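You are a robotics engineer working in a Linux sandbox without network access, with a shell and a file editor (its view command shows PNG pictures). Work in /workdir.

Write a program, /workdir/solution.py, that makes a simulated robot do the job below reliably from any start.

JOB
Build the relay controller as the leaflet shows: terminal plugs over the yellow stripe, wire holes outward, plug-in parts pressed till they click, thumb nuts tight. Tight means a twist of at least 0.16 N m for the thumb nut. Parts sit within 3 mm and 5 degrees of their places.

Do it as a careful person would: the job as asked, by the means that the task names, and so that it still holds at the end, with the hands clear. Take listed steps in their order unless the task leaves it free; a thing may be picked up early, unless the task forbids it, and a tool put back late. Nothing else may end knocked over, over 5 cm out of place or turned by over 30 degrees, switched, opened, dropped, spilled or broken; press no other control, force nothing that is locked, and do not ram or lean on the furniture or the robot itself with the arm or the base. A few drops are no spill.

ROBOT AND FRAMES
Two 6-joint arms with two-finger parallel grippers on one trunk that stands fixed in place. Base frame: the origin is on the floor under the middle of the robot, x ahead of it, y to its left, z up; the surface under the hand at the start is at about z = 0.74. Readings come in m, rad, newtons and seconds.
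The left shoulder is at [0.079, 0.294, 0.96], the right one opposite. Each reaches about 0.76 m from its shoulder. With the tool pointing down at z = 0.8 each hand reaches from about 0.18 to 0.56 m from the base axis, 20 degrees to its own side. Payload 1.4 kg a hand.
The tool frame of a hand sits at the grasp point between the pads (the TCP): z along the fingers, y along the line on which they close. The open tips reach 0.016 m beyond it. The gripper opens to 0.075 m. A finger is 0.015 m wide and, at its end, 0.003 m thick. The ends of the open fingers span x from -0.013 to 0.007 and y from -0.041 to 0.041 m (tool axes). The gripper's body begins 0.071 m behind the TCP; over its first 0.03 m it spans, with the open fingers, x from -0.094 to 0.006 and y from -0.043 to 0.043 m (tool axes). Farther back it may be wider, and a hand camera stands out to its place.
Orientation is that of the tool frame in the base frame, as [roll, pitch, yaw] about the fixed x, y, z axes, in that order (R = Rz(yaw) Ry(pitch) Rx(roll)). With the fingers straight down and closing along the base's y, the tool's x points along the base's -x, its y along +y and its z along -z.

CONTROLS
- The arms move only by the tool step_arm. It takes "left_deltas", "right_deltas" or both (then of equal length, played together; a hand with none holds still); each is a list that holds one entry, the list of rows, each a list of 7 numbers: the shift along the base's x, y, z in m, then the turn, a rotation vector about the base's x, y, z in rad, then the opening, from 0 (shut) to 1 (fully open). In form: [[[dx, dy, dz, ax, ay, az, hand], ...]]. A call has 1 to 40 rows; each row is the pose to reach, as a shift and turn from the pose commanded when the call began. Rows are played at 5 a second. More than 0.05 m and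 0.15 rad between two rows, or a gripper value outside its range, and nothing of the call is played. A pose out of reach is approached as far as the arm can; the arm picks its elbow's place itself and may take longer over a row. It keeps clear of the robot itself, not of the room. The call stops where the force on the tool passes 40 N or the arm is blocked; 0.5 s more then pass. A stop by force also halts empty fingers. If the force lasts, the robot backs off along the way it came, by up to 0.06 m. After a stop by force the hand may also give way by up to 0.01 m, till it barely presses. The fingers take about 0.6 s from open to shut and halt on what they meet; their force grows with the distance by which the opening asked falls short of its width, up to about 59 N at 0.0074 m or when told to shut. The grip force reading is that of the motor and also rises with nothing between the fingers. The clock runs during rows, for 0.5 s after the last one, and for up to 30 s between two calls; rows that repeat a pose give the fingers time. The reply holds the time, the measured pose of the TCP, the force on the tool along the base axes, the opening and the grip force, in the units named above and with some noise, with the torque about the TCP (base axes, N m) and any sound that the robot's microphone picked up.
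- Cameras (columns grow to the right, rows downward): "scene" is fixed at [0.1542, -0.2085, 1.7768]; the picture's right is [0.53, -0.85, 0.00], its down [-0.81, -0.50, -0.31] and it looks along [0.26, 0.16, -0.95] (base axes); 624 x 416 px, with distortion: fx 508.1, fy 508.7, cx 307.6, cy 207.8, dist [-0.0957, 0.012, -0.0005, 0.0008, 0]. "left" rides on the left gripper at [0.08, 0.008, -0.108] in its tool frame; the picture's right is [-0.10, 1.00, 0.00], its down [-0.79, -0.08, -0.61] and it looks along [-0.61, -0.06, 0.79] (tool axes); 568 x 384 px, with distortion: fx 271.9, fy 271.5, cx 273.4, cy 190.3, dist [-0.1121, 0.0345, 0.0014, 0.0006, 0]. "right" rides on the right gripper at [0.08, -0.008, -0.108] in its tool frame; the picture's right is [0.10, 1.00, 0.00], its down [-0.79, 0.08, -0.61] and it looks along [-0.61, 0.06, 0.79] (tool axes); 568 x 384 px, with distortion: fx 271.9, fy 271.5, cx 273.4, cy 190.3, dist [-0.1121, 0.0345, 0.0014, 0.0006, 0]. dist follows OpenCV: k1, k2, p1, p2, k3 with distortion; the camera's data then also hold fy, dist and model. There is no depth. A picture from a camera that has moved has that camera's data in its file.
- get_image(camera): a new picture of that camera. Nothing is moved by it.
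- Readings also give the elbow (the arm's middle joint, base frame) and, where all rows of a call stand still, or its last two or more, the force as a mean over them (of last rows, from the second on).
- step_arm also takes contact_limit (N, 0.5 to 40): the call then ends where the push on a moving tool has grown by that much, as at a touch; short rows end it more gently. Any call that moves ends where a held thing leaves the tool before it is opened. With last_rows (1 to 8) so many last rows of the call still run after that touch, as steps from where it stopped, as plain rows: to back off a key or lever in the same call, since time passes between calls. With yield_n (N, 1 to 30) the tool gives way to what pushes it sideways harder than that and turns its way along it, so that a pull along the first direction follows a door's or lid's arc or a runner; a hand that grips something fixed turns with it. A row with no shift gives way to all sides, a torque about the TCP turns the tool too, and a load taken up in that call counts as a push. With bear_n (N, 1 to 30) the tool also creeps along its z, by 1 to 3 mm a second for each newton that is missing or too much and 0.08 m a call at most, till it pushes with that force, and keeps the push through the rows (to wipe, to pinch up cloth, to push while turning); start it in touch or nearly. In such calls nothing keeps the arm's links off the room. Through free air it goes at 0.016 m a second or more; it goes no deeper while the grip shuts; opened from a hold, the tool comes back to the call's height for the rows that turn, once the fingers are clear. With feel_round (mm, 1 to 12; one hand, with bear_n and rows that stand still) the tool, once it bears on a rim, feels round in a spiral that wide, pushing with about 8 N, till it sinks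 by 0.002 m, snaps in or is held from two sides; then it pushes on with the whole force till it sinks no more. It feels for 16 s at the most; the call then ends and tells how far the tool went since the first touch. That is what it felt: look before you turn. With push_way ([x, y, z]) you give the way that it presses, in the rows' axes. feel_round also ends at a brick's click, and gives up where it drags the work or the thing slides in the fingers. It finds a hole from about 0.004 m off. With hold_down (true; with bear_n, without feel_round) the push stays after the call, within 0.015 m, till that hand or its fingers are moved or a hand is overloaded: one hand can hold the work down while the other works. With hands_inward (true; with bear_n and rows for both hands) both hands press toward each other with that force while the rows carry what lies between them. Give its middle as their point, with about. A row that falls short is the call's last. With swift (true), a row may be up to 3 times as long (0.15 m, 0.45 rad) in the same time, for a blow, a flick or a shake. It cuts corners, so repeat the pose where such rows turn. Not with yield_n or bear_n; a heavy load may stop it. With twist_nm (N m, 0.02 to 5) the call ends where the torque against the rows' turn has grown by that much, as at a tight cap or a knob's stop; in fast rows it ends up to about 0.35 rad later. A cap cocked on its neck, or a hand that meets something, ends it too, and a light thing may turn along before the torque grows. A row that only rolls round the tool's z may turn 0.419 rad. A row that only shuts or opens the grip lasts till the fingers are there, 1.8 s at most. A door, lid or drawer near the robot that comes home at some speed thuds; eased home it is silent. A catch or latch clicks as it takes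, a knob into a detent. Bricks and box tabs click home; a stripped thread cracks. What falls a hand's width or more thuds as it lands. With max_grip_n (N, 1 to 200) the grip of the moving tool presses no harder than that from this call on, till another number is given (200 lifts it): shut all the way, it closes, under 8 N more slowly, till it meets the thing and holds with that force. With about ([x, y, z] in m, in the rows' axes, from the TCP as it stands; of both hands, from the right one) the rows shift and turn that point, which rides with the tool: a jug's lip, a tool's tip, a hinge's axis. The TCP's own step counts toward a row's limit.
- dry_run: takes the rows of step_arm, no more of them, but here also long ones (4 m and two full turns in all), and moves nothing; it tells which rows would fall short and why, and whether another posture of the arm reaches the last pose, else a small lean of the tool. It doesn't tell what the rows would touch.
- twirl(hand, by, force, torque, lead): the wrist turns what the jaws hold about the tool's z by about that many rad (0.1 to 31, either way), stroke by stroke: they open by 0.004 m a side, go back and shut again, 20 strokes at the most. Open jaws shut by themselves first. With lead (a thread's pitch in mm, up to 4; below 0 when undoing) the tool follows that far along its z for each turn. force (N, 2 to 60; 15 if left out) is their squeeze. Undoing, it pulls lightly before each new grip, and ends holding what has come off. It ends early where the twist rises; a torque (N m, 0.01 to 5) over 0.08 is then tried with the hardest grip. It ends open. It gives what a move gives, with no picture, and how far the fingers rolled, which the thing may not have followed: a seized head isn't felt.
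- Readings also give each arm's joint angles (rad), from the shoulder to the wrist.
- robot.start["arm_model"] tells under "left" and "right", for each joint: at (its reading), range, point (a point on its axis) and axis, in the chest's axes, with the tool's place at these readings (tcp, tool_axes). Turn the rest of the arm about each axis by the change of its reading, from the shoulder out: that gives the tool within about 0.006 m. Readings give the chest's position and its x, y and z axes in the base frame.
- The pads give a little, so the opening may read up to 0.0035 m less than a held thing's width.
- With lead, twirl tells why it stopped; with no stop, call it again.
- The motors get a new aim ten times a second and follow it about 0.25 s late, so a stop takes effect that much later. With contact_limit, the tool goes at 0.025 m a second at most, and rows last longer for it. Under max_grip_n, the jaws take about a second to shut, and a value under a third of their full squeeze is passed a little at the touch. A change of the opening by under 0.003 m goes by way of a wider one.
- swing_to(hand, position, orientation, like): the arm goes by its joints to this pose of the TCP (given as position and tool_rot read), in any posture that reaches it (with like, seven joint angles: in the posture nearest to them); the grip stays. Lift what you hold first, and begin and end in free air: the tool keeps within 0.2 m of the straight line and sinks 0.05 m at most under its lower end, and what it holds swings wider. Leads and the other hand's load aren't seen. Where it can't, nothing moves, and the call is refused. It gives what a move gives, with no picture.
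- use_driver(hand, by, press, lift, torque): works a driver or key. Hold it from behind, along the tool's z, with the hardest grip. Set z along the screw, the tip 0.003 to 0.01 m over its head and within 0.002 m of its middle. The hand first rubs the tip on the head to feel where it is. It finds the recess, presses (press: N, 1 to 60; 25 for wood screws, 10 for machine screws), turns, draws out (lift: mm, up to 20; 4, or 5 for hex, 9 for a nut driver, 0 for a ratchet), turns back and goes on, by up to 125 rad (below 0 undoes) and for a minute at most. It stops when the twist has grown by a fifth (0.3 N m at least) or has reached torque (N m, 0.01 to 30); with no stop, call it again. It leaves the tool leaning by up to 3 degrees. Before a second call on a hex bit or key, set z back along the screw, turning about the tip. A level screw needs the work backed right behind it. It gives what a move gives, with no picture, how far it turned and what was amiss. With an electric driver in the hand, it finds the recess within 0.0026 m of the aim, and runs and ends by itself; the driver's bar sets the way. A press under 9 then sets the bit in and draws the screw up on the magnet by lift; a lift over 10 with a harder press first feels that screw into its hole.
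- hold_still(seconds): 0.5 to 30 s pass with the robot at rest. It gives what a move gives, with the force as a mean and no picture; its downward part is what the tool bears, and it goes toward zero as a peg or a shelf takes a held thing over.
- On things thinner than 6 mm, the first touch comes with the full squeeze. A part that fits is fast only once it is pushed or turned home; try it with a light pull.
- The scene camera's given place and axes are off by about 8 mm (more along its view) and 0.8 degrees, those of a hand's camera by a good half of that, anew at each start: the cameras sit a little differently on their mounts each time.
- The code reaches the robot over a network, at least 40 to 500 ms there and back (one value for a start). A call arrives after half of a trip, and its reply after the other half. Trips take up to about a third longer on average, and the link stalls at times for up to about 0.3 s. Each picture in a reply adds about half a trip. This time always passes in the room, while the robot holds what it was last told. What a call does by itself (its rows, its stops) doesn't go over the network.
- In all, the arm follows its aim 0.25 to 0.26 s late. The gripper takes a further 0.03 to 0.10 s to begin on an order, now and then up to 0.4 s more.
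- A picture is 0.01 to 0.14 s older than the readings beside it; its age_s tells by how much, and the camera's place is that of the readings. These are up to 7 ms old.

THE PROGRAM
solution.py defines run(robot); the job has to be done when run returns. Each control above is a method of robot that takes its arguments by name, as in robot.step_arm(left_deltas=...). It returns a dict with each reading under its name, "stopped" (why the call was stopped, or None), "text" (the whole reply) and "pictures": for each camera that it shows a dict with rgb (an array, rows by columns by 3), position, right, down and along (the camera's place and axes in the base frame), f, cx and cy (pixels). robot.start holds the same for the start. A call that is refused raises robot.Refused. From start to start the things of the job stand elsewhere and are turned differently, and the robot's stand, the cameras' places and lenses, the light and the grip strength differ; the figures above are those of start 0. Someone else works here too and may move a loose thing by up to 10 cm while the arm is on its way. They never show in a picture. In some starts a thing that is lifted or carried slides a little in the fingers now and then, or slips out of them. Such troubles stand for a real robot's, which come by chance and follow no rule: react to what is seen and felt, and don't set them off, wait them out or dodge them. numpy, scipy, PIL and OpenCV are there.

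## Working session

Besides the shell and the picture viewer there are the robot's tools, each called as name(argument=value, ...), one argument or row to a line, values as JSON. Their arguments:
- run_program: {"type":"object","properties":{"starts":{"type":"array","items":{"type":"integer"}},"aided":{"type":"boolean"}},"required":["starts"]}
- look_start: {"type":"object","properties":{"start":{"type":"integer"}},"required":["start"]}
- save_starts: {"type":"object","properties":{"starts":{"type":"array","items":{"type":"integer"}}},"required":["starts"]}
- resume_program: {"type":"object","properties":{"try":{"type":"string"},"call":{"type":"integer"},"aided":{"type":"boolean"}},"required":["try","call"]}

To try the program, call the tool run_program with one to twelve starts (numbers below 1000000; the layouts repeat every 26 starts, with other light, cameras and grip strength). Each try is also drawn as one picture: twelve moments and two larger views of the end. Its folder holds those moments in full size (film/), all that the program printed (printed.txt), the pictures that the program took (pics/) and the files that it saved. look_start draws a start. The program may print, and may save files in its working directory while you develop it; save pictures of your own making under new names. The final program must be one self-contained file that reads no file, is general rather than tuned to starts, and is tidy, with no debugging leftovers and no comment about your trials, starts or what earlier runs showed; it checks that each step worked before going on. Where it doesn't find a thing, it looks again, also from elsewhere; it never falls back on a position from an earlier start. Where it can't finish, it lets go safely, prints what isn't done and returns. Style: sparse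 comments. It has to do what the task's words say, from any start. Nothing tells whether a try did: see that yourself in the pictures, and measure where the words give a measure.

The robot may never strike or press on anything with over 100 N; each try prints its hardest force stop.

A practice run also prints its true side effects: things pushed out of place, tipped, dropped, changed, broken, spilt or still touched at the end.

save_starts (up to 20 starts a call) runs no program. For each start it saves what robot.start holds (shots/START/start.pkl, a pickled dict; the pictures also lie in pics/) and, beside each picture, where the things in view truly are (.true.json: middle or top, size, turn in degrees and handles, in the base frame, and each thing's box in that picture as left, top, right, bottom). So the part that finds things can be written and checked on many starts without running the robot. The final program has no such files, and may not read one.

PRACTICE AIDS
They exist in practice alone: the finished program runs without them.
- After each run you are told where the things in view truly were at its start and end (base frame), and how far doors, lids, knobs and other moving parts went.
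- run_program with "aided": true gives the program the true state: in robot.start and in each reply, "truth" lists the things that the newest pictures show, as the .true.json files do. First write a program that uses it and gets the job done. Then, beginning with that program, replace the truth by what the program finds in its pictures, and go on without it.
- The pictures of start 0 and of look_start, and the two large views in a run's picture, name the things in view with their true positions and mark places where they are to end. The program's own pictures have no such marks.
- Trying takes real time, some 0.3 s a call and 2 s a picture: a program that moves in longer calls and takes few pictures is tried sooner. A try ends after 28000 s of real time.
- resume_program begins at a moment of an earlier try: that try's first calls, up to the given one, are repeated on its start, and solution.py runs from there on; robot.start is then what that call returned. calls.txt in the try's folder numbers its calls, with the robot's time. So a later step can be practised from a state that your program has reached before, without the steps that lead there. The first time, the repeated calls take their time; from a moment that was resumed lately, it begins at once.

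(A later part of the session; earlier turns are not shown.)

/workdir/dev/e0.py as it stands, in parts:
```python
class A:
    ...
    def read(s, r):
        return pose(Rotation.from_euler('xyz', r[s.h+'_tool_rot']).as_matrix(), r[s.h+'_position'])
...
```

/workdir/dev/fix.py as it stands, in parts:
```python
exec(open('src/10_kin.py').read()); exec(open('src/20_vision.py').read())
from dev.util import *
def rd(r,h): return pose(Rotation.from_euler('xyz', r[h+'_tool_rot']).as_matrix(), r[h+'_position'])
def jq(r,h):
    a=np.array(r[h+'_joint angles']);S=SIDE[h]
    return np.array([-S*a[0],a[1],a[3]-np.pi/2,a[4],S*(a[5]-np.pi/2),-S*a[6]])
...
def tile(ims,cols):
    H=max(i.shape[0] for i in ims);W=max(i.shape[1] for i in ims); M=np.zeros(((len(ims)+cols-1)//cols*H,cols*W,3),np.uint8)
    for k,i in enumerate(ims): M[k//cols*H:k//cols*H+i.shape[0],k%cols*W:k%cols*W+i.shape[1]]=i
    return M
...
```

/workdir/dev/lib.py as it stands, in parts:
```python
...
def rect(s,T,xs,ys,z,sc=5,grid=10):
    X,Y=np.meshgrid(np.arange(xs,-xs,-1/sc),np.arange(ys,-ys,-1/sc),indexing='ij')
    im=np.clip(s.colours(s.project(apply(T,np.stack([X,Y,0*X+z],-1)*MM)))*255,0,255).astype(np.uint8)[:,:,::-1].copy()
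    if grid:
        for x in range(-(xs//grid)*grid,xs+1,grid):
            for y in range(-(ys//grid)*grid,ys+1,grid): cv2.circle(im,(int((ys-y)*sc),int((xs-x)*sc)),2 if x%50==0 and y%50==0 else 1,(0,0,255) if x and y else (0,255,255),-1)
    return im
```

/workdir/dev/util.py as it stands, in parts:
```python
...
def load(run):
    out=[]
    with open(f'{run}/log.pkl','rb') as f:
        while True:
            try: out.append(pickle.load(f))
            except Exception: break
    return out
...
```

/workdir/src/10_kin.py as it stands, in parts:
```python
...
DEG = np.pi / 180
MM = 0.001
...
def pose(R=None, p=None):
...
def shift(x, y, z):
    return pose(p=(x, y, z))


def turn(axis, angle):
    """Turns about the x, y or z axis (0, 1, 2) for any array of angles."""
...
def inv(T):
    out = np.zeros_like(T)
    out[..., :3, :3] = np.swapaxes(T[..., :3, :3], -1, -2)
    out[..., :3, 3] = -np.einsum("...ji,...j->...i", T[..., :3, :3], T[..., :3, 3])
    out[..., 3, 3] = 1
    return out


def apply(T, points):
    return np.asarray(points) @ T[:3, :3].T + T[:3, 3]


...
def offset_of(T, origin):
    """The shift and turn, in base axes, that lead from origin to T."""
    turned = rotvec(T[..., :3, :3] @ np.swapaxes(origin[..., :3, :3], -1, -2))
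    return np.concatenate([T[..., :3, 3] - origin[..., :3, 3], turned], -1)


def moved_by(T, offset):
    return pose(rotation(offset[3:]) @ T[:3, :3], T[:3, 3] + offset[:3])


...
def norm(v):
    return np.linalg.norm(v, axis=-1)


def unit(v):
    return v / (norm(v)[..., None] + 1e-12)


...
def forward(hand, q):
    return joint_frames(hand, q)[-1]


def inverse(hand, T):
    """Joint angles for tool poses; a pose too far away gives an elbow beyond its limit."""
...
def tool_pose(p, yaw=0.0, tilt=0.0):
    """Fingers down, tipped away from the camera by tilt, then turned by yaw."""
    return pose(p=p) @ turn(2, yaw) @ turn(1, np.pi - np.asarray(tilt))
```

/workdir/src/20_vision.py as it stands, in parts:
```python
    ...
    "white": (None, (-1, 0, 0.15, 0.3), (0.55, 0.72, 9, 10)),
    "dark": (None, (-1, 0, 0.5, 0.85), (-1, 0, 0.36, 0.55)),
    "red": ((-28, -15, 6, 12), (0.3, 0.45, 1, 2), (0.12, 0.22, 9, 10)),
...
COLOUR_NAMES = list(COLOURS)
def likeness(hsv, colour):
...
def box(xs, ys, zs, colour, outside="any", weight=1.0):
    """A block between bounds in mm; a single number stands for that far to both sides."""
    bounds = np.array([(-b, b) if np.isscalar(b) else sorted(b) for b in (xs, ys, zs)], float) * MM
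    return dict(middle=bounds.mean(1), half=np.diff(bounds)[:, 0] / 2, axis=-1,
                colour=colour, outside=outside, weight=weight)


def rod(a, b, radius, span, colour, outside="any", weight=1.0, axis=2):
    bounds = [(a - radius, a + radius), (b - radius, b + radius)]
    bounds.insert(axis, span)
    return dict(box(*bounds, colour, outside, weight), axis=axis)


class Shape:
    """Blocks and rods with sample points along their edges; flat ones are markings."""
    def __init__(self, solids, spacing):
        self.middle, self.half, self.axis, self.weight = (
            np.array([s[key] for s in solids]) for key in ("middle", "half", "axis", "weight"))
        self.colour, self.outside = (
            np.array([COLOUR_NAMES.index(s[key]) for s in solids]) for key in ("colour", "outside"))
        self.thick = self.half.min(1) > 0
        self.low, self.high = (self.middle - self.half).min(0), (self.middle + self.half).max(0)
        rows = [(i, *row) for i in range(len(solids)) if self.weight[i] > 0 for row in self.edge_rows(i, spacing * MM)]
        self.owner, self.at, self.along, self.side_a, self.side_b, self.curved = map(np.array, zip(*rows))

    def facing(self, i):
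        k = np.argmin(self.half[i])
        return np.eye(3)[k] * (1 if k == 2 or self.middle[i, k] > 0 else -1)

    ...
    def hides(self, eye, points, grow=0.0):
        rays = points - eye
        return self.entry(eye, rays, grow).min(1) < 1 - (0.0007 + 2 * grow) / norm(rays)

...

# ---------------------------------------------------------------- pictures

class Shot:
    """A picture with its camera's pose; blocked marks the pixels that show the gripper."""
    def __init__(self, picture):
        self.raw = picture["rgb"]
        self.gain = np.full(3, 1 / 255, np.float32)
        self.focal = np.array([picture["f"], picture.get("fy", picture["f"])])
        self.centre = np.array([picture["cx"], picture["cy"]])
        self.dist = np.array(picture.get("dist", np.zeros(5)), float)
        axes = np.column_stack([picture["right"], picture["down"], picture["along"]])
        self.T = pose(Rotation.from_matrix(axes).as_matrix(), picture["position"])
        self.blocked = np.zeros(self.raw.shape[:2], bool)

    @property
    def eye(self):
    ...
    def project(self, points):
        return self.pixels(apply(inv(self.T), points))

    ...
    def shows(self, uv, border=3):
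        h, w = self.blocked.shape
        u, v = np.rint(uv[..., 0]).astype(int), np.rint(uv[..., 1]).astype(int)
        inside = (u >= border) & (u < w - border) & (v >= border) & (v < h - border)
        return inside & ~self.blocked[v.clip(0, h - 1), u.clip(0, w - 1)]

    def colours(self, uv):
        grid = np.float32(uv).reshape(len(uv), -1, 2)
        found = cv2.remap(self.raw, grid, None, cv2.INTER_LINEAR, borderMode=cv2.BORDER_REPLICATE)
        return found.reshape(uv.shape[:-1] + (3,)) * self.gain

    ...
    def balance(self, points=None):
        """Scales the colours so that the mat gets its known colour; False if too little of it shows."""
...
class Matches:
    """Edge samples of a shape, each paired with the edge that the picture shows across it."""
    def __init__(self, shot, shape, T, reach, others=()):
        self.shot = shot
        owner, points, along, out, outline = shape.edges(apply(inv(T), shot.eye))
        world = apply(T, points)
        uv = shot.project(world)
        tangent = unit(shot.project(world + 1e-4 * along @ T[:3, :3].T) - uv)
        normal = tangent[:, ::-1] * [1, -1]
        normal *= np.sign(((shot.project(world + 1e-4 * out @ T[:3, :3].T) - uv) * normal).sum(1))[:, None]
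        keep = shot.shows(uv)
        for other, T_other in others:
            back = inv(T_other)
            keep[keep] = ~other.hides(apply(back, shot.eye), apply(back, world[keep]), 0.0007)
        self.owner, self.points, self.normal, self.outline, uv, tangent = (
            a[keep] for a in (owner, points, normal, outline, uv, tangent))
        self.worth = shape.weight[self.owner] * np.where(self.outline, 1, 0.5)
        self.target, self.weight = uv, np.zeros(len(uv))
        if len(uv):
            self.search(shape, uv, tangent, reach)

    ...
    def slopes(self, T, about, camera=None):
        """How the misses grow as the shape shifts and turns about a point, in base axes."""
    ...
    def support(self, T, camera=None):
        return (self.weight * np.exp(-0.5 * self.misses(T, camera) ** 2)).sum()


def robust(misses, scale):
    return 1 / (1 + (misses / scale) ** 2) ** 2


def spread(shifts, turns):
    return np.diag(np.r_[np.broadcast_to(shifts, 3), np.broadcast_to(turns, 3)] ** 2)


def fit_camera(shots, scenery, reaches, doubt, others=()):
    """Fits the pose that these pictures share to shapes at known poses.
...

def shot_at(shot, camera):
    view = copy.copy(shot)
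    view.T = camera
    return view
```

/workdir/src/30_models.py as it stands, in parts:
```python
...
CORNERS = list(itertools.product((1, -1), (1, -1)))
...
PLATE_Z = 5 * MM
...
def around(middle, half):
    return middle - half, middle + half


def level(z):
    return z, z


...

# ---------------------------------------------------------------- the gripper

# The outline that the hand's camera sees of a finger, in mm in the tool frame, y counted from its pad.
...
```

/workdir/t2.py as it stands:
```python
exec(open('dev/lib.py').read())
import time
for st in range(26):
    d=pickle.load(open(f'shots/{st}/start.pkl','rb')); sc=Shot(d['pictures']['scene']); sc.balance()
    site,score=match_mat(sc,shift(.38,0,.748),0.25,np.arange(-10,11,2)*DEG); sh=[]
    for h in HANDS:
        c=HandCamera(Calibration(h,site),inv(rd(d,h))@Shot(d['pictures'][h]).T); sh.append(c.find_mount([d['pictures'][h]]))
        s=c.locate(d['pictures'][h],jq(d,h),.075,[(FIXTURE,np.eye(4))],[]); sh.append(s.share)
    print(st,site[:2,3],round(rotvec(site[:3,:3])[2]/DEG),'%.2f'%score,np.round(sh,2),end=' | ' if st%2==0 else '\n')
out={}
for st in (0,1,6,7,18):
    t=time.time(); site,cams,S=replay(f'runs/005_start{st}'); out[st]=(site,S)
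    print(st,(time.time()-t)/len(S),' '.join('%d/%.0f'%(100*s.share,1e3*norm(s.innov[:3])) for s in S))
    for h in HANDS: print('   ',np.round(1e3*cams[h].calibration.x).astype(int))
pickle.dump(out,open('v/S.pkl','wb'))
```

View /workdir/v/a.png

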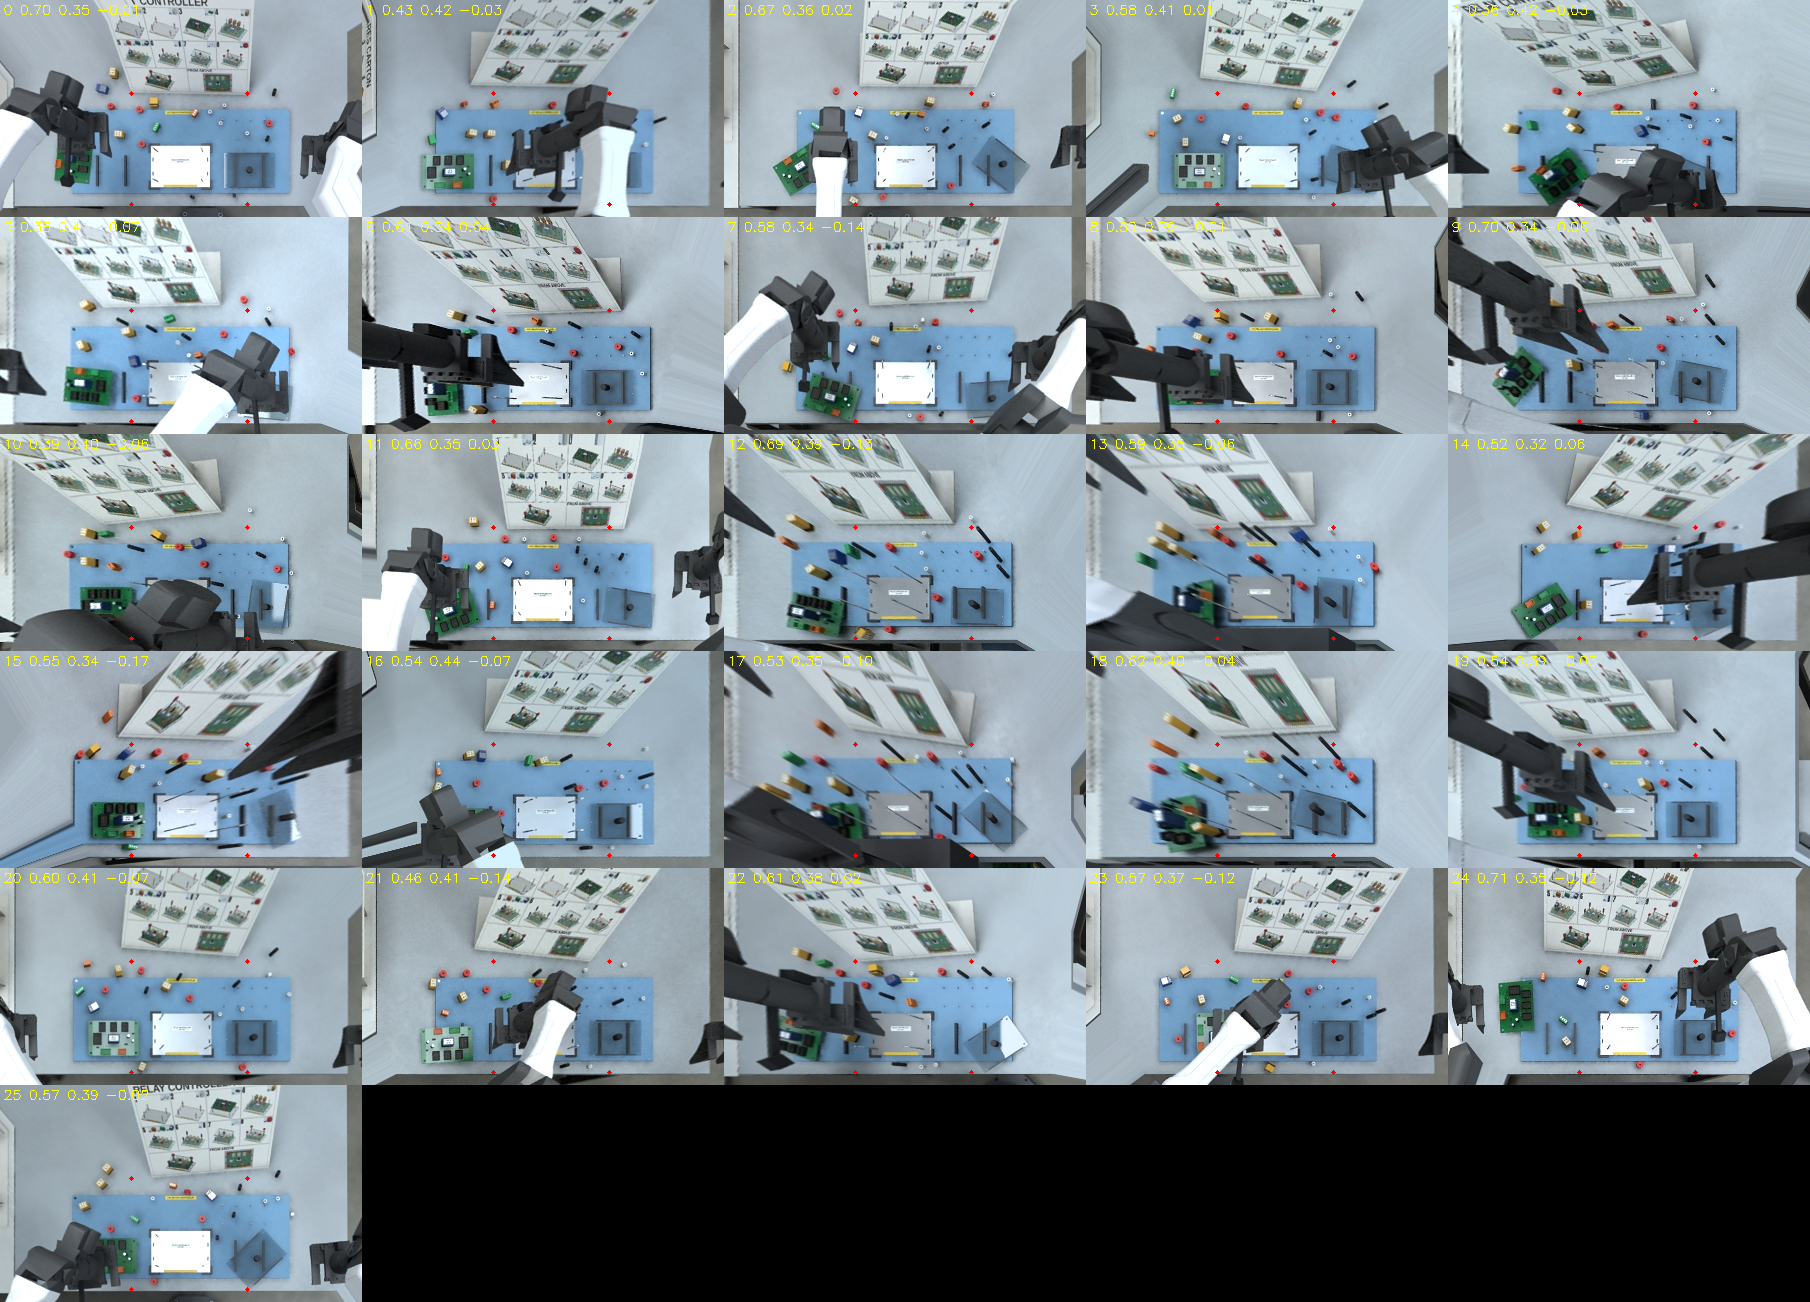

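```bash
cd /workdir && cat > t5.py <<'E'
exec(open('dev/lib.py').read())
L=load('runs/005_start26'); tag=None; R={}
q0=inverse('left',tool_pose([0.36, 0.06, 0.87], -0.5))
for i,(n,kw,r) in enumerate(L):
    if n=='note' and kw=='tag': tag=r
    if n=='note' and kw=='cmd' and tag:
        rep=L[i-1][2]; q=(jq(rep,'left')+inverse('left',rd(rep,'left')))/2; qc=inverse('left',r[1])
        J=offset_of(forward('left',q+1e-6*np.eye(6)),forward('left',q)).T/1e-6
        R.setdefault(tag,[]).append((qc-q0,q-q0,J.T@np.r_[rep['left_ft_force'],rep['left_moment']],np.r_[rep['left_ft_force'],rep['left_moment']]))
for j in range(6):
    a=np.array(R[f'ramp{j}']); print(j,' '.join('%d:%.1f'%(round(1e3*x),1e3*y) for x,y in zip(a[:,0,j],a[:,1,j])))
    print('   tau',' '.join('%.2f'%x for x in a[::2,2,j]))
E
python t5.py
```

```text
0 2:-0.9 4:-1.2 6:0.5 8:2.3 10:3.9 12:9.0 14:10.9 16:12.7 18:12.8 20:14.5 22:17.9 24:21.5 26:21.5 28:23.4 30:23.5 28:23.5 26:23.4 24:23.1 22:19.8 20:20.0 18:19.8 16:18.4 14:18.0 12:16.7 10:15.9 8:12.5 6:10.7 4:10.6 2:10.7 0:7.5 -2:5.4 -4:3.9 -6:0.2 -8:-3.0 -10:-4.3
   tau -0.56 -0.38 -0.29 -0.30 -0.29 -0.38 0.21 0.10 -0.32 -0.21 0.00 0.25 -0.17 0.10 0.21 0.08 -0.09 -0.05
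1 2:-5.3 4:-5.1 6:-5.7 8:-1.3 10:-1.0 12:-1.8 14:-1.7 16:-1.5 18:0.2 20:0.4 22:10.7 24:12.9 26:12.8 28:12.8 30:14.4 28:14.2 26:14.3 24:14.3 22:15.9 20:14.3 18:15.5 16:15.5 14:15.0 12:13.9 10:14.9 8:13.6 6:14.4 4:14.2 2:13.7 0:13.3 -2:13.4 -4:8.5 -6:9.3 -8:9.3 -10:9.6
   tau 0.00 0.15 0.34 0.49 0.50 0.49 0.22 0.35 0.17 0.43 0.48 0.58 0.26 -0.35 -0.07 -0.24 0.17 0.74
2 2:-3.4 4:3.4 6:3.9 8:3.5 10:4.9 12:7.5 14:14.2 16:15.0 18:21.6 20:21.1 22:21.3 24:22.2 26:23.7 28:29.5 30:38.6 28:38.3 26:37.4 24:37.3 22:37.3 20:36.1 18:35.9 16:30.4 14:30.5 12:30.2 10:26.5 8:20.7 6:19.0 4:11.7 2:12.2 0:9.8 -2:8.6 -4:7.8 -6:7.3 -8:6.9 -10:-0.4
   tau -2.47 0.09 -1.13 0.72 -1.86 -1.39 -1.31 -1.56 -0.14 -0.18 0.21 0.57 0.99 0.53 0.23 -0.35 1.01 0.87
3 2:-5.6 4:-6.0 6:-5.1 8:-3.8 10:-0.6 12:-0.3 14:3.3 16:5.3 18:5.4 20:11.4 22:12.7 24:22.3 26:20.9 28:21.6 30:20.2 28:25.4 26:29.3 24:26.9 22:28.6 20:22.7 18:22.8 16:20.4 14:20.7 12:13.7 10:11.0 8:12.1 6:12.5 4:13.3 2:11.0 0:11.3 -2:2.4 -4:2.2 -6:2.2 -8:2.5 -10:2.3
   tau -1.47 0.49 -0.07 -0.99 -0.32 -0.98 -0.21 -1.31 0.79 0.40 0.17 0.13 0.08 0.53 0.58 -0.75 0.48 0.71
4 2:0.7 4:0.7 6:0.7 8:8.8 10:6.9 12:6.9 14:6.9 16:7.7 18:12.8 20:12.8 22:12.8 24:17.4 26:17.3 28:22.4 30:22.4 28:22.4 26:22.4 24:22.4 22:21.8 20:21.8 18:21.8 16:16.8 14:18.3 12:18.3 10:15.8 8:15.8 6:15.8 4:15.8 2:15.8 0:5.4 -2:5.3 -4:1.7 -6:1.7 -8:1.7 -10:-0.3
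   tau 0.02 0.13 -0.09 -0.08 -0.12 0.00 -0.01 -0.11 0.04 0.02 0.01 0.03 0.11 0.13 0.02 0.06 -0.11 0.07
5 2:-0.2 4:-0.2 6:-0.4 8:-0.3 10:2.2 12:1.4 14:3.9 16:5.7 18:5.7 20:6.0 22:5.8 24:13.9 26:13.9 28:13.9 30:13.9 28:13.9 26:13.8 24:13.9 22:13.9 20:13.6 18:13.4 16:13.4 14:13.4 12:10.1 10:10.8 8:10.8 6:10.8 4:7.1 2:6.8 0:6.7 -2:3.9 -4:3.7 -6:2.4 -8:2.3 -10:-5.0
   tau -0.01 0.01 -0.02 -0.06 -0.02 -0.08 -0.06 -0.05 -0.02 -0.05 -0.09 -0.03 0.06 0.01 0.05 0.07 0.10 0.05
```

```bash
cd /workdir && python t2.py >/dev/null && cat > t5.py <<'E'
exec(open('dev/lib.py').read())
D=pickle.load(open('v/S.pkl','rb')); S=D[0][1]
d=pickle.load(open(f'shots/0/start.pkl','rb')); sc=Shot(d['pictures']['scene']); sc.balance()
sc.T=inv(shift(.347,-.005,.748))@sc.T
sc.T,info,share=fit_camera([sc],[(FIXTURE,np.eye(4))],(10,6,4,2,2),spread(.03,.04))
U,V=np.meshgrid(np.arange(10,150,2),np.arange(-190,190,2),indexing='ij'); P=np.stack([U,V,0*U],-1)*MM
def plane(p): return shift(p[0],-.033,-.008)@turn(2,p[1])@turn(1,-p[2])
use=[s for s in S if s.shows(s.project(apply(plane([.265,0,.9]),P))).mean()>.3]; print(len(use))
def cost(p):
    W=apply(plane(p),P); a=sc.colours(sc.project(W)).mean(-1); c=[]
    for s in use:
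        uv=s.project(W); m=s.shows(uv); c.append(np.corrcoef(a[m],s.colours(uv).mean(-1)[m])[0,1])
    return -np.mean(c)
from scipy.optimize import minimize
best=min(([x,0,a*DEG] for x in np.arange(.25,.29,.005) for a in range(40,72,4)),key=cost)
r=minimize(cost,best,method='Nelder-Mead',options=dict(initial_simplex=np.array(best)+np.r_[[np.zeros(3)],np.diag([.004,.02,.03])],maxfev=120)); print(r.x,r.x[1:]/DEG,r.fun)
cv2.imwrite('v/a.png',tile([rect(s,plane(r.x)@shift(.17,0,0),200,240,0,sc=2,grid=50) for s in (sc,use[0])],2))
E
python t5.py
```

```text
16
[ 0.2588 -0.0208  1.0458] [-1.1932 59.9173] -0.9814827943738178
```

View /workdir/v/a.png

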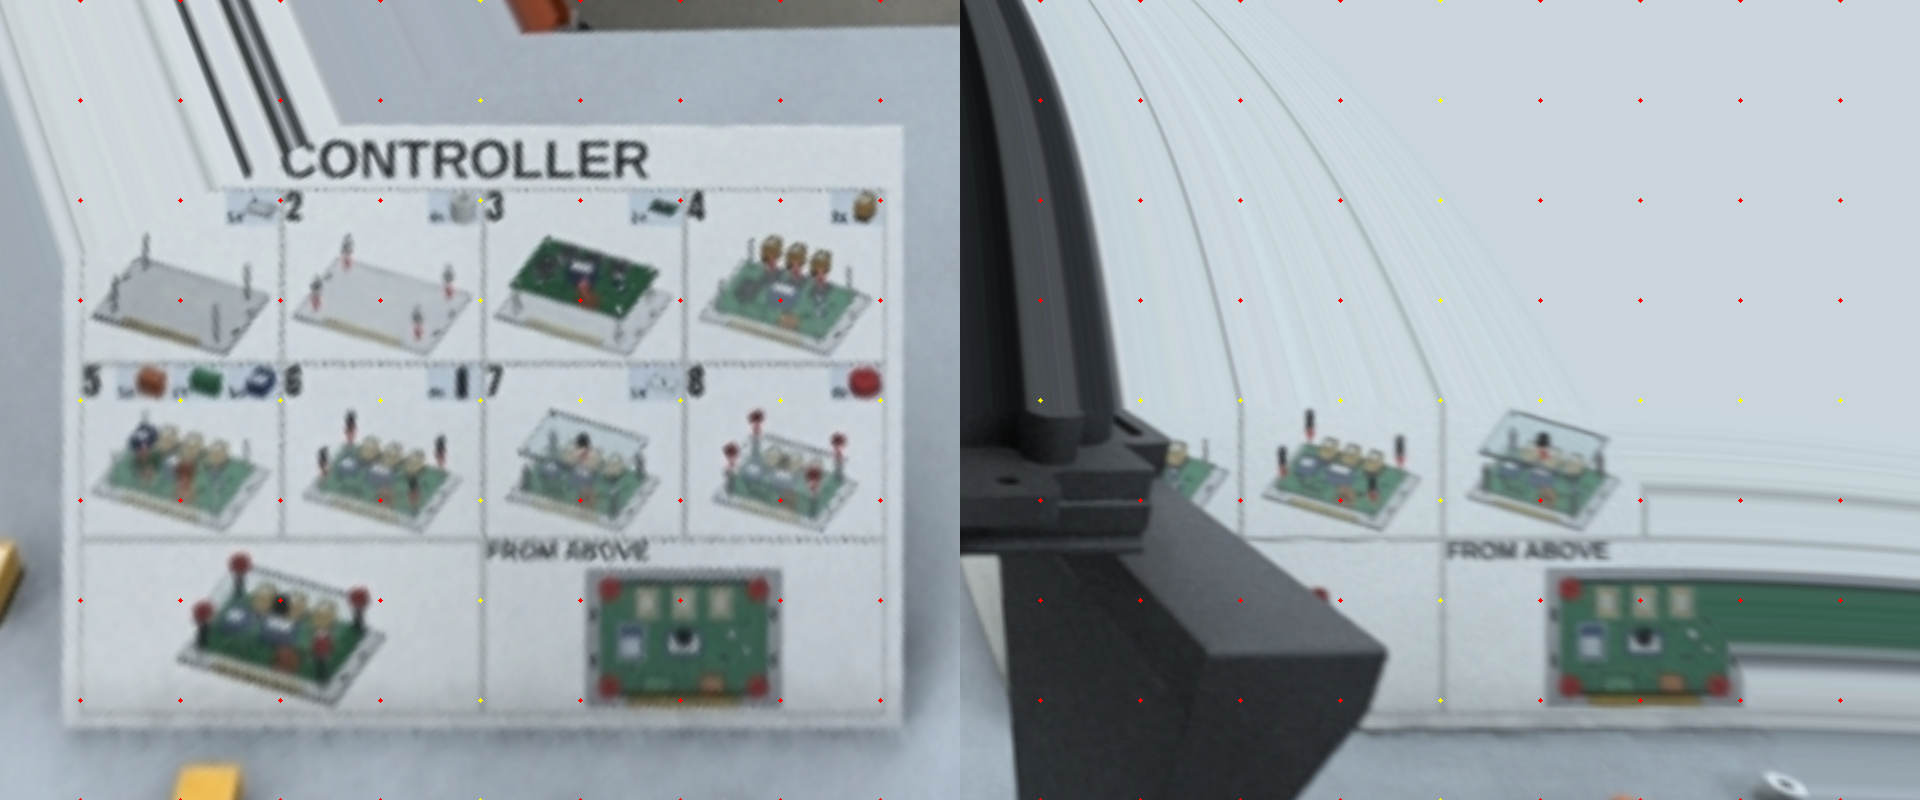

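```bash
cd /workdir && python - <<'E'
s=open('src/20_vision.py').read()
# surface sampling
s=s.replace('''        self.owner, self.at, self.along, self.side_a, self.side_b, self.curved = map(np.array, zip(*rows))
''','''        self.owner, self.at, self.along, self.side_a, self.side_b, self.curved = map(np.array, zip(*rows))
        self.centre, self.size = (self.low + self.high) / 2, self.high - self.low
        self.corners = np.array(list(itertools.product(*zip(self.low, self.high))))
''')
s=s.replace('''# ---------------------------------------------------------------- pictures
''','''class Paint:
    """Sample points on a shape's surface, with the colour that each should show."""

    def __init__(self, shape, spacing):
        rows = [(i, *row) for i in range(len(shape.half)) for row in self.patches(shape, i, spacing * MM)]
        owner, points, normals, areas = map(np.array, zip(*rows))
        keep = np.ones(len(owner), bool)
        for i, (middle, half, axis) in enumerate(zip(shape.middle, shape.half, shape.axis)):
            at = (points + 0.1 * MM * normals - middle) / (half + (0 if shape.thick[i] else 0.7 * MM))
            inside = (abs(at).max(1) < 1) & (axis < 0 or norm(np.delete(at, axis, 1)) < 1)
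            keep &= ~inside | (owner == i) | (~shape.thick[i] & (owner > i))
        self.points, self.normals, self.areas = points[keep], normals[keep], areas[keep]
        self.colours, self.marks = shape.colour[owner[keep]], ~shape.thick[owner[keep]]

    @staticmethod
    def patches(shape, i, spacing):
        middle, half, axis, eye = shape.middle[i], shape.half[i], shape.axis[i], np.eye(3)
        n = np.maximum(1, np.rint(2 * half / spacing)).astype(int)
        stations, step = [(2 * np.arange(m) + 1) / m - 1 for m in n], 2 * half / n
        for normal in (np.r_[eye, -eye] if shape.thick[i] else [shape.facing(i)]):
            k = np.argmax(abs(normal))
            a, b = (k + 1) % 3, (k + 2) % 3
            for u, v in itertools.product(stations[a], stations[b]):
                if axis < 0 or (k == axis and u * u + v * v < 0.9):
                    yield middle + (normal + u * eye[a] + v * eye[b]) * half, normal, step[a] * step[b]
        if axis >= 0 and shape.thick[i]:
            a, b = (axis + 1) % 3, (axis + 2) % 3
            for angle, t in itertools.product(np.arange(3 * n[a]) * 2 * np.pi / (3 * n[a]), stations[axis]):
                normal = np.cos(angle) * eye[a] + np.sin(angle) * eye[b]
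                yield middle + (normal + t * eye[axis]) * half, normal, step[a] * step[axis]

    def score(self, shots, poses, others=(), stress=1.0):
        """For each pose, the area in pixels with the right colour, and all the area in view."""
        world = self.points @ np.swapaxes(poses[:, :3, :3], 1, 2) + poses[:, None, :3, 3]
        normals = self.normals @ np.swapaxes(poses[:, :3, :3], 1, 2)
        areas = self.areas * np.where(self.marks, stress, 1)
        right, seen = np.zeros((2, len(poses)))
        for shot in shots:
            view = shot.eye - world
            distance = norm(view)
            facing = (view * normals).sum(-1) / distance
            i, k = np.nonzero(facing > 0.15)
            uv = shot.project(world[i, k])
            area = areas[k] * facing[i, k] * (shot.focal[0] / distance[i, k]) ** 2 * shot.sees(world[i, k], others, uv)
            seen += np.bincount(i, area, len(poses))
            for colour in np.unique(self.colours):
                m = self.colours[k] == colour
                right += np.bincount(i[m], area[m] * shot.like(COLOUR_NAMES[colour], uv[m]), len(poses))
        return right, seen


# ---------------------------------------------------------------- pictures
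''')
s=s.replace('''        self.blocked = np.zeros(self.raw.shape[:2], bool)
''','''        self.blocked = np.zeros(self.raw.shape[:2], bool)
        self.layers = {}
''')
s=s.replace('''    def colours(self, uv):
''','''    def sees(self, points, others=(), uv=None):
        seen = self.shows(self.project(points) if uv is None else uv)
        for shape, T in others:
            ray, gap = unit(points[seen] - self.eye), apply(T, shape.centre) - self.eye
            near = seen.copy()
            near[seen] = gap @ gap - (ray @ gap) ** 2 < shape.size @ shape.size / 4
            if near.any():
                back = inv(T)
                seen[near] = ~shape.hides(apply(back, self.eye), apply(back, points[near]), 0.0007)
        return seen

    def like(self, colour, uv):
        if colour not in self.layers:
            self.layers[colour] = np.uint8(255 * self.layer(colour))
        h, w = self.blocked.shape
        u, v = np.rint(uv[..., 0]).astype(int), np.rint(uv[..., 1]).astype(int)
        return self.layers[colour][v.clip(0, h - 1), u.clip(0, w - 1)] / 255

    def layer(self, colour):
        hsv = self.hsv()
        layer = likeness(hsv, colour)
        if colour == "nylon":
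            # Nylon has the table's colour, so it also has to stand out from what is round it.
            grey = hsv[..., 2] * (1 - hsv[..., 1])
            size = 2 * round(0.011 * self.focal[0] / max(self.eye[2], 0.12)) + 3
            ground = cv2.morphologyEx(grey, cv2.MORPH_OPEN, np.ones((size, size), np.uint8))
            layer *= np.interp(grey / (ground + 0.03), (1.0, 1.25), (0, 1))
        return layer

    def colours(self, uv):
''')
s=s.replace('''        keep = shot.shows(uv)
        for other, T_other in others:
            back = inv(T_other)
            keep[keep] = ~other.hides(apply(back, shot.eye), apply(back, world[keep]), 0.0007)
''','''        keep = shot.sees(world, others, uv)
''')
s=s.replace('''    "dark": (None''','''    "nylon": (None, (-1, 0, 0.15, 0.28), (0.22, 0.36, 9, 10)),
    "metal": (None, (-1, 0, 0.25, 0.45), (-2, -1, 9, 10)),
    "black": (None, (-2, -1, 2, 3), (-1, 0, 0.13, 0.25)),
    "dark": (None''')
s=s.replace('''def shot_at(''','''def fit_pose(shots, shape, T, reaches, doubt, others=(), prior=None):
    """Fits a shape's pose to the edges in the pictures; gives it with the share of the edges found."""
    to_centre = pose(p=shape.centre)
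    start, pull = (T if prior is None else prior) @ to_centre, np.linalg.inv(doubt)
    for reach in reaches:
        found = [Matches(shot, shape, T, reach, others) for shot in shots]
        for _ in range(2):
            centre = T @ to_centre
            J = np.vstack([m.slopes(T, centre[:3, 3]) for m in found])
            misses = np.concatenate([m.misses(T) for m in found])
            w = np.concatenate([m.weight for m in found]) * robust(misses, 0.5 + 0.35 * reach)
            step = np.linalg.solve(J.T @ (J * w[:, None]) + pull, J.T @ (w * misses) + pull @ offset_of(centre, start))
            T = moved_by(centre, -step) @ inv(to_centre)
    return T, sum(m.support(T) for m in found) / (sum(m.worth.sum() for m in found) + 5)


def shot_at(''')
open('src/20_vision.py','w').write(s)

s=open('src/30_models.py').read()
s=s.replace('''# ---------------------------------------------------------------- the gripper
''','''LEAFLET = Shape([box((7, 307), 210, (-8, 0), "pale")], 100)
LEAFLET_SLOPE = 60 * DEG
LEAFLET_PRINT = Paint(Shape([box((24, 76), (-140, -62), level(0), "green"), box((35, 57), (68, 134), level(0), "green"),
                             box((20, 80), (-46, -30), level(0), "pale"), box((20, 80), (-172, -156), level(0), "pale"),
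                             *(box((116, 131), around(y, 21), level(0), "green") for y in (-151, -50, 50, 151))], 100), 16)

BOARD_Z = PLATE_Z + 12 * MM
SEAT_Z = 3 * MM
RIM_Z = 11 * MM
COVER_Z = BOARD_Z + 39.6 * MM
SOCKETS = {"relay": [(38, 0), (38, 40), (38, -40)], "processor module": [(-4, 57)],
           "green plug": [(-49.5, 28)], "orange plug": [(-49.5, -30)]}


def board_solids():
    def socket(name, length, width, colour, weight=1.0):
        return [box(around(x, length), around(y, width), (1.6, 10.9), colour, weight=weight) for x, y in SOCKETS[name]]

    return [box(62.5, 90, (0, 1.6), "green", weight=0), box(62.5, 90, level(1.6), "green"),
            *(rod(52.5 * a, 80 * b, 3.2, level(1.6), "any", "green") for a, b in CORNERS),
            *socket("relay", 16.4, 12.3, "dark"), *socket("processor module", 20.3, 15.3, "dark"),
            *socket("green plug", 9.6, 18.1, "green", 0.3), *socket("orange plug", 9.5, 14.3, "orange"),
            box(around(-6, 13), 19.1, (1.6, 27), "navy"), box(around(-6, 9), 16, level(27), "white", "navy"),
            rod(4, -52, 5, (1.6, 20), "any", weight=0.5), rod(-12, -68, 4, (1.6, 16), "any", weight=0.5)]


def cover_solids():
    return [box(62.5, 90, level(3), "any", weight=0.3), rod(0, 0, 10.9, (3, 20), "dark"),
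            *(box((58.5 * a, 62.6 * a), 70, (2.6, 3.4), "dark") for a in (1, -1))]


def tube_solids(length, colour, bore):
    return [rod(0, 0, 6.4, (0, length), colour), *(rod(0, 0, 3, level(z), bore, colour) for z in (-0.01, length))]


def plug_solids(poles, colour):
    places = 7.8 * (np.arange(poles) - (poles - 1) / 2)
    return [box(7.4, 4 * poles - 0.1, (0, 20.8), colour),
            *(box(level(-7.4), around(y, 2.4), (9.5, 16.3), "black", colour, 0.3) for y in places),
            *(rod(0, y, 2.4, level(20.8), "metal", colour, 0.3) for y in places)]


class Kind:
    """A sort of part. It is pinched at the given point, by a span across each axis that has one."""

    def __init__(self, name, solids, colour, count, pinch, spins=1, spans=None, reversible=False):
        self.name, self.colour, self.count, self.spins, self.reversible = name, colour, count, spins, reversible
        self.large, self.round = spans is not None, spins > 2
        self.shape = Shape(solids, 5 if self.large else 2)
        self.paint = Paint(self.shape, 12 if self.large else np.sort(self.shape.size)[1] / 4.5)
        self.pinch = np.array(pinch) * MM
        self.spans = np.array(spans) * MM if self.large else self.shape.size


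SHORT_SPACER = Kind("short spacer", tube_solids(12, "nylon", "dark"), "nylon", 4, (0, 0, 9), 24, reversible=True)
LONG_SPACER = Kind("long spacer", tube_solids(38, "dark", "dark"), "dark", 4, (0, 0, 25), 24, reversible=True)
RELAY = Kind("relay", [box(13.9, 9.9, (0, 30), "amber"), box(14.05, 10.05, (2, 8.4), "dark", weight=0.5),
                       box(10, 8.2, level(30), "pale", "amber")], "amber", 3, (0, 0, 21), 2)
ORANGE_PLUG = Kind("orange plug", plug_solids(3, "orange"), "orange", 1, (0, 0, 17))
GREEN_PLUG = Kind("green plug", plug_solids(4, "green"), "green", 1, (0, 0, 17))
MODULE = Kind("processor module", [box(17.9, 12.9, (0, 18.4), "navy"), box((-16, 4.9), 10.5, level(18.9), "metal", "navy")],
              "navy", 1, (0, 0, 16))
NUT = Kind("thumb nut", [rod(0, 0, 11.7, (3.6, 14), "red"), rod(0, 0, 6.5, (0, 3.6), "amber", weight=0.3),
                         rod(0, 0, 2.9, level(14), "black", "red")], "red", 4, (0, 0, 9.5), 24)
BOARD = Kind("board", board_solids(), "green", 1, (-6, 0, 15), spans=(26, 38, 0))
COVER = Kind("cover", cover_solids(), "dark", 1, (0, 0, 12), 2, spans=(22, 22, 0))
SMALL_KINDS = (RELAY, MODULE, GREEN_PLUG, ORANGE_PLUG, NUT, LONG_SPACER, SHORT_SPACER)


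# ---------------------------------------------------------------- the gripper
''')
open('src/30_models.py','w').write(s)
s=open('src/20_vision.py').read()
s=s.replace("(1 if k == 2 or self.middle[i, k] > 0 else -1)","(1 if self.middle[i, k] >= 0 else -1)")
open('src/20_vision.py','w').write(s)
E
cat > t5.py <<'E'
import time; t=time.time()
exec(open('dev/lib.py').read())
print(time.time()-t,[(k.name,len(k.paint.points),len(k.shape.at)) for k in (*SMALL_KINDS,BOARD,COVER)],len(LEAFLET_PRINT.points))
D=pickle.load(open('v/S.pkl','rb')); S=D[18][1]
ims=[]
for s in (S[1],S[30]):
    im=np.clip(s.raw*s.gain*255,0,255).astype(np.uint8)[:,:,::-1].copy(); im[s.blocked&~cv2.erode(s.blocked.astype(np.uint8),np.ones((3,3))).astype(bool)]=(0,0,255); ims.append(im)
    o=sum(s.layer(c)[...,None]*np.array(v) for c,v in dict(red=(0,0,255),orange=(255,0,255),amber=(0,255,255),green=(0,255,0),navy=(255,0,0),dark=(70,70,70)).items()); ims.append(np.clip(o,0,255).astype(np.uint8))
    ims.append(np.uint8(255*s.layer('nylon'))[...,None].repeat(3,2))
s=D[1][1][51]; ims.append(rect(s,shift(.13,-.22,0),60,100,0,sc=2.8))
s=D[18][1][41]; ims.append(rect(s,shift(.13,-.22,0),60,100,0,sc=2.8))
s=D[0][1][28]; ims.append(rect(s,shift(.13,-.22,0),60,100,0,sc=2.8))
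cv2.imwrite('v/a.png',tile(ims,3))
E
python t5.py
```

```text
bash:  2219 Killed                     python t5.py
```

View /workdir/v/a.png

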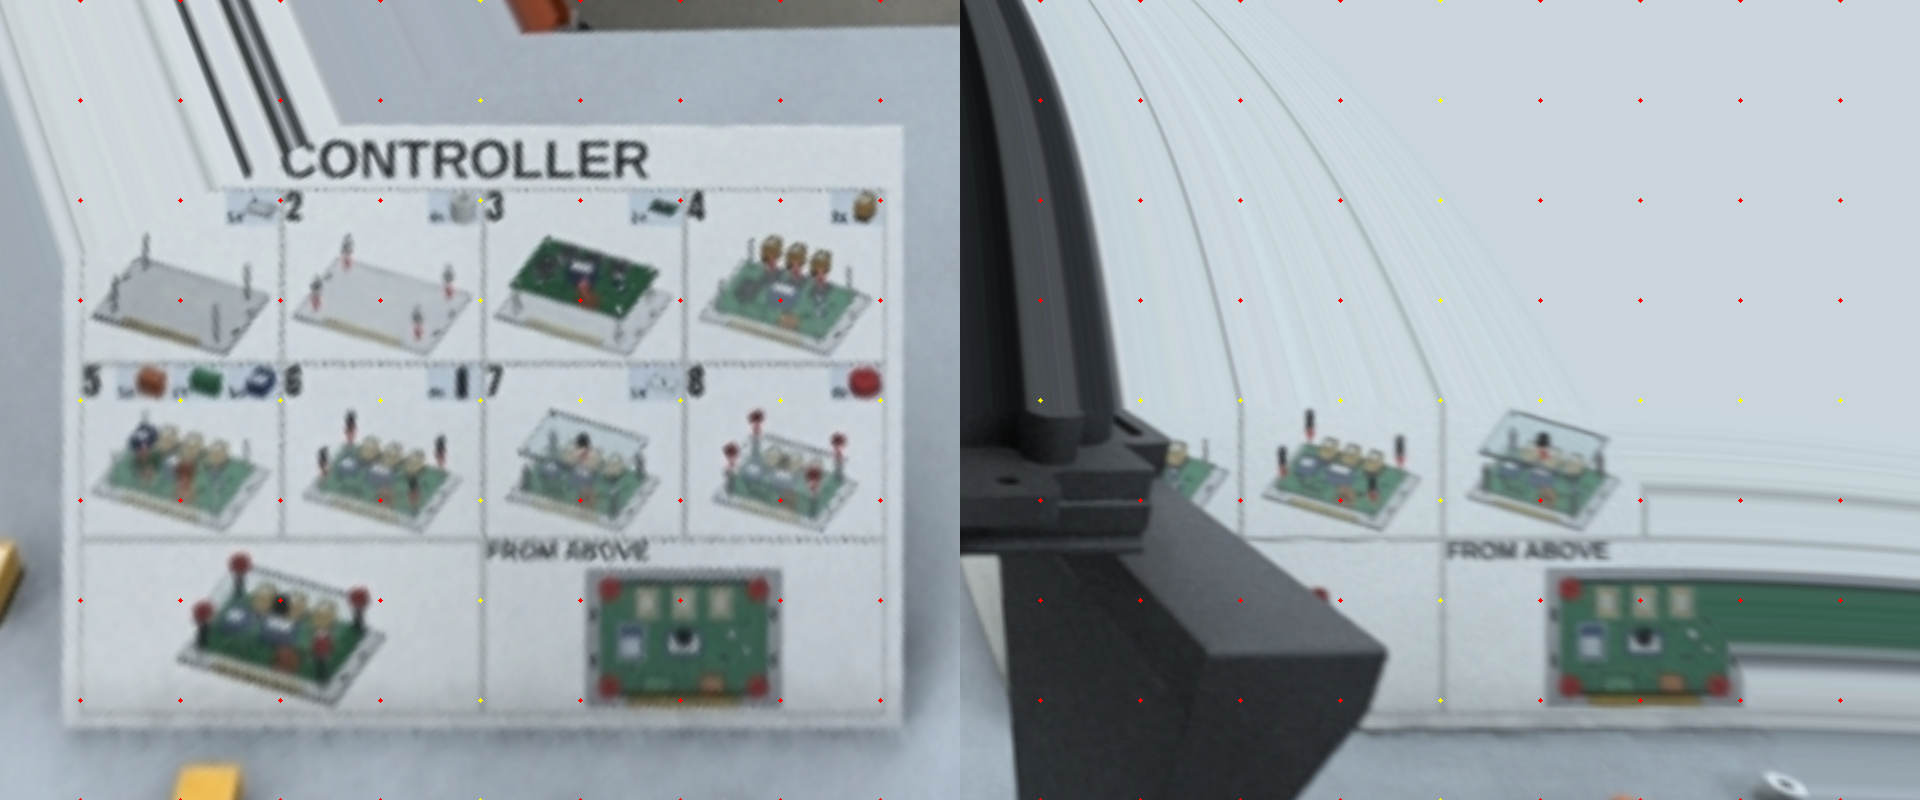

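```bash
cd /workdir && sed -i 's|np.sort(self.shape.size)\[1\] / 4.5)|np.median(self.shape.size) / MM / 4.5)|' src/30_models.py && ulimit -v 2500000 && python t5.py
```

```text
0.5519311428070068 [('relay', 91, 300), ('processor module', 108, 200), ('green plug', 118, 204), ('orange plug', 90, 170), ('thumb nut', 63, 137), ('long spacer', 180, 96), ('short spacer', 72, 70), ('board', 442, 624), ('cover', 262, 396)] 39
```

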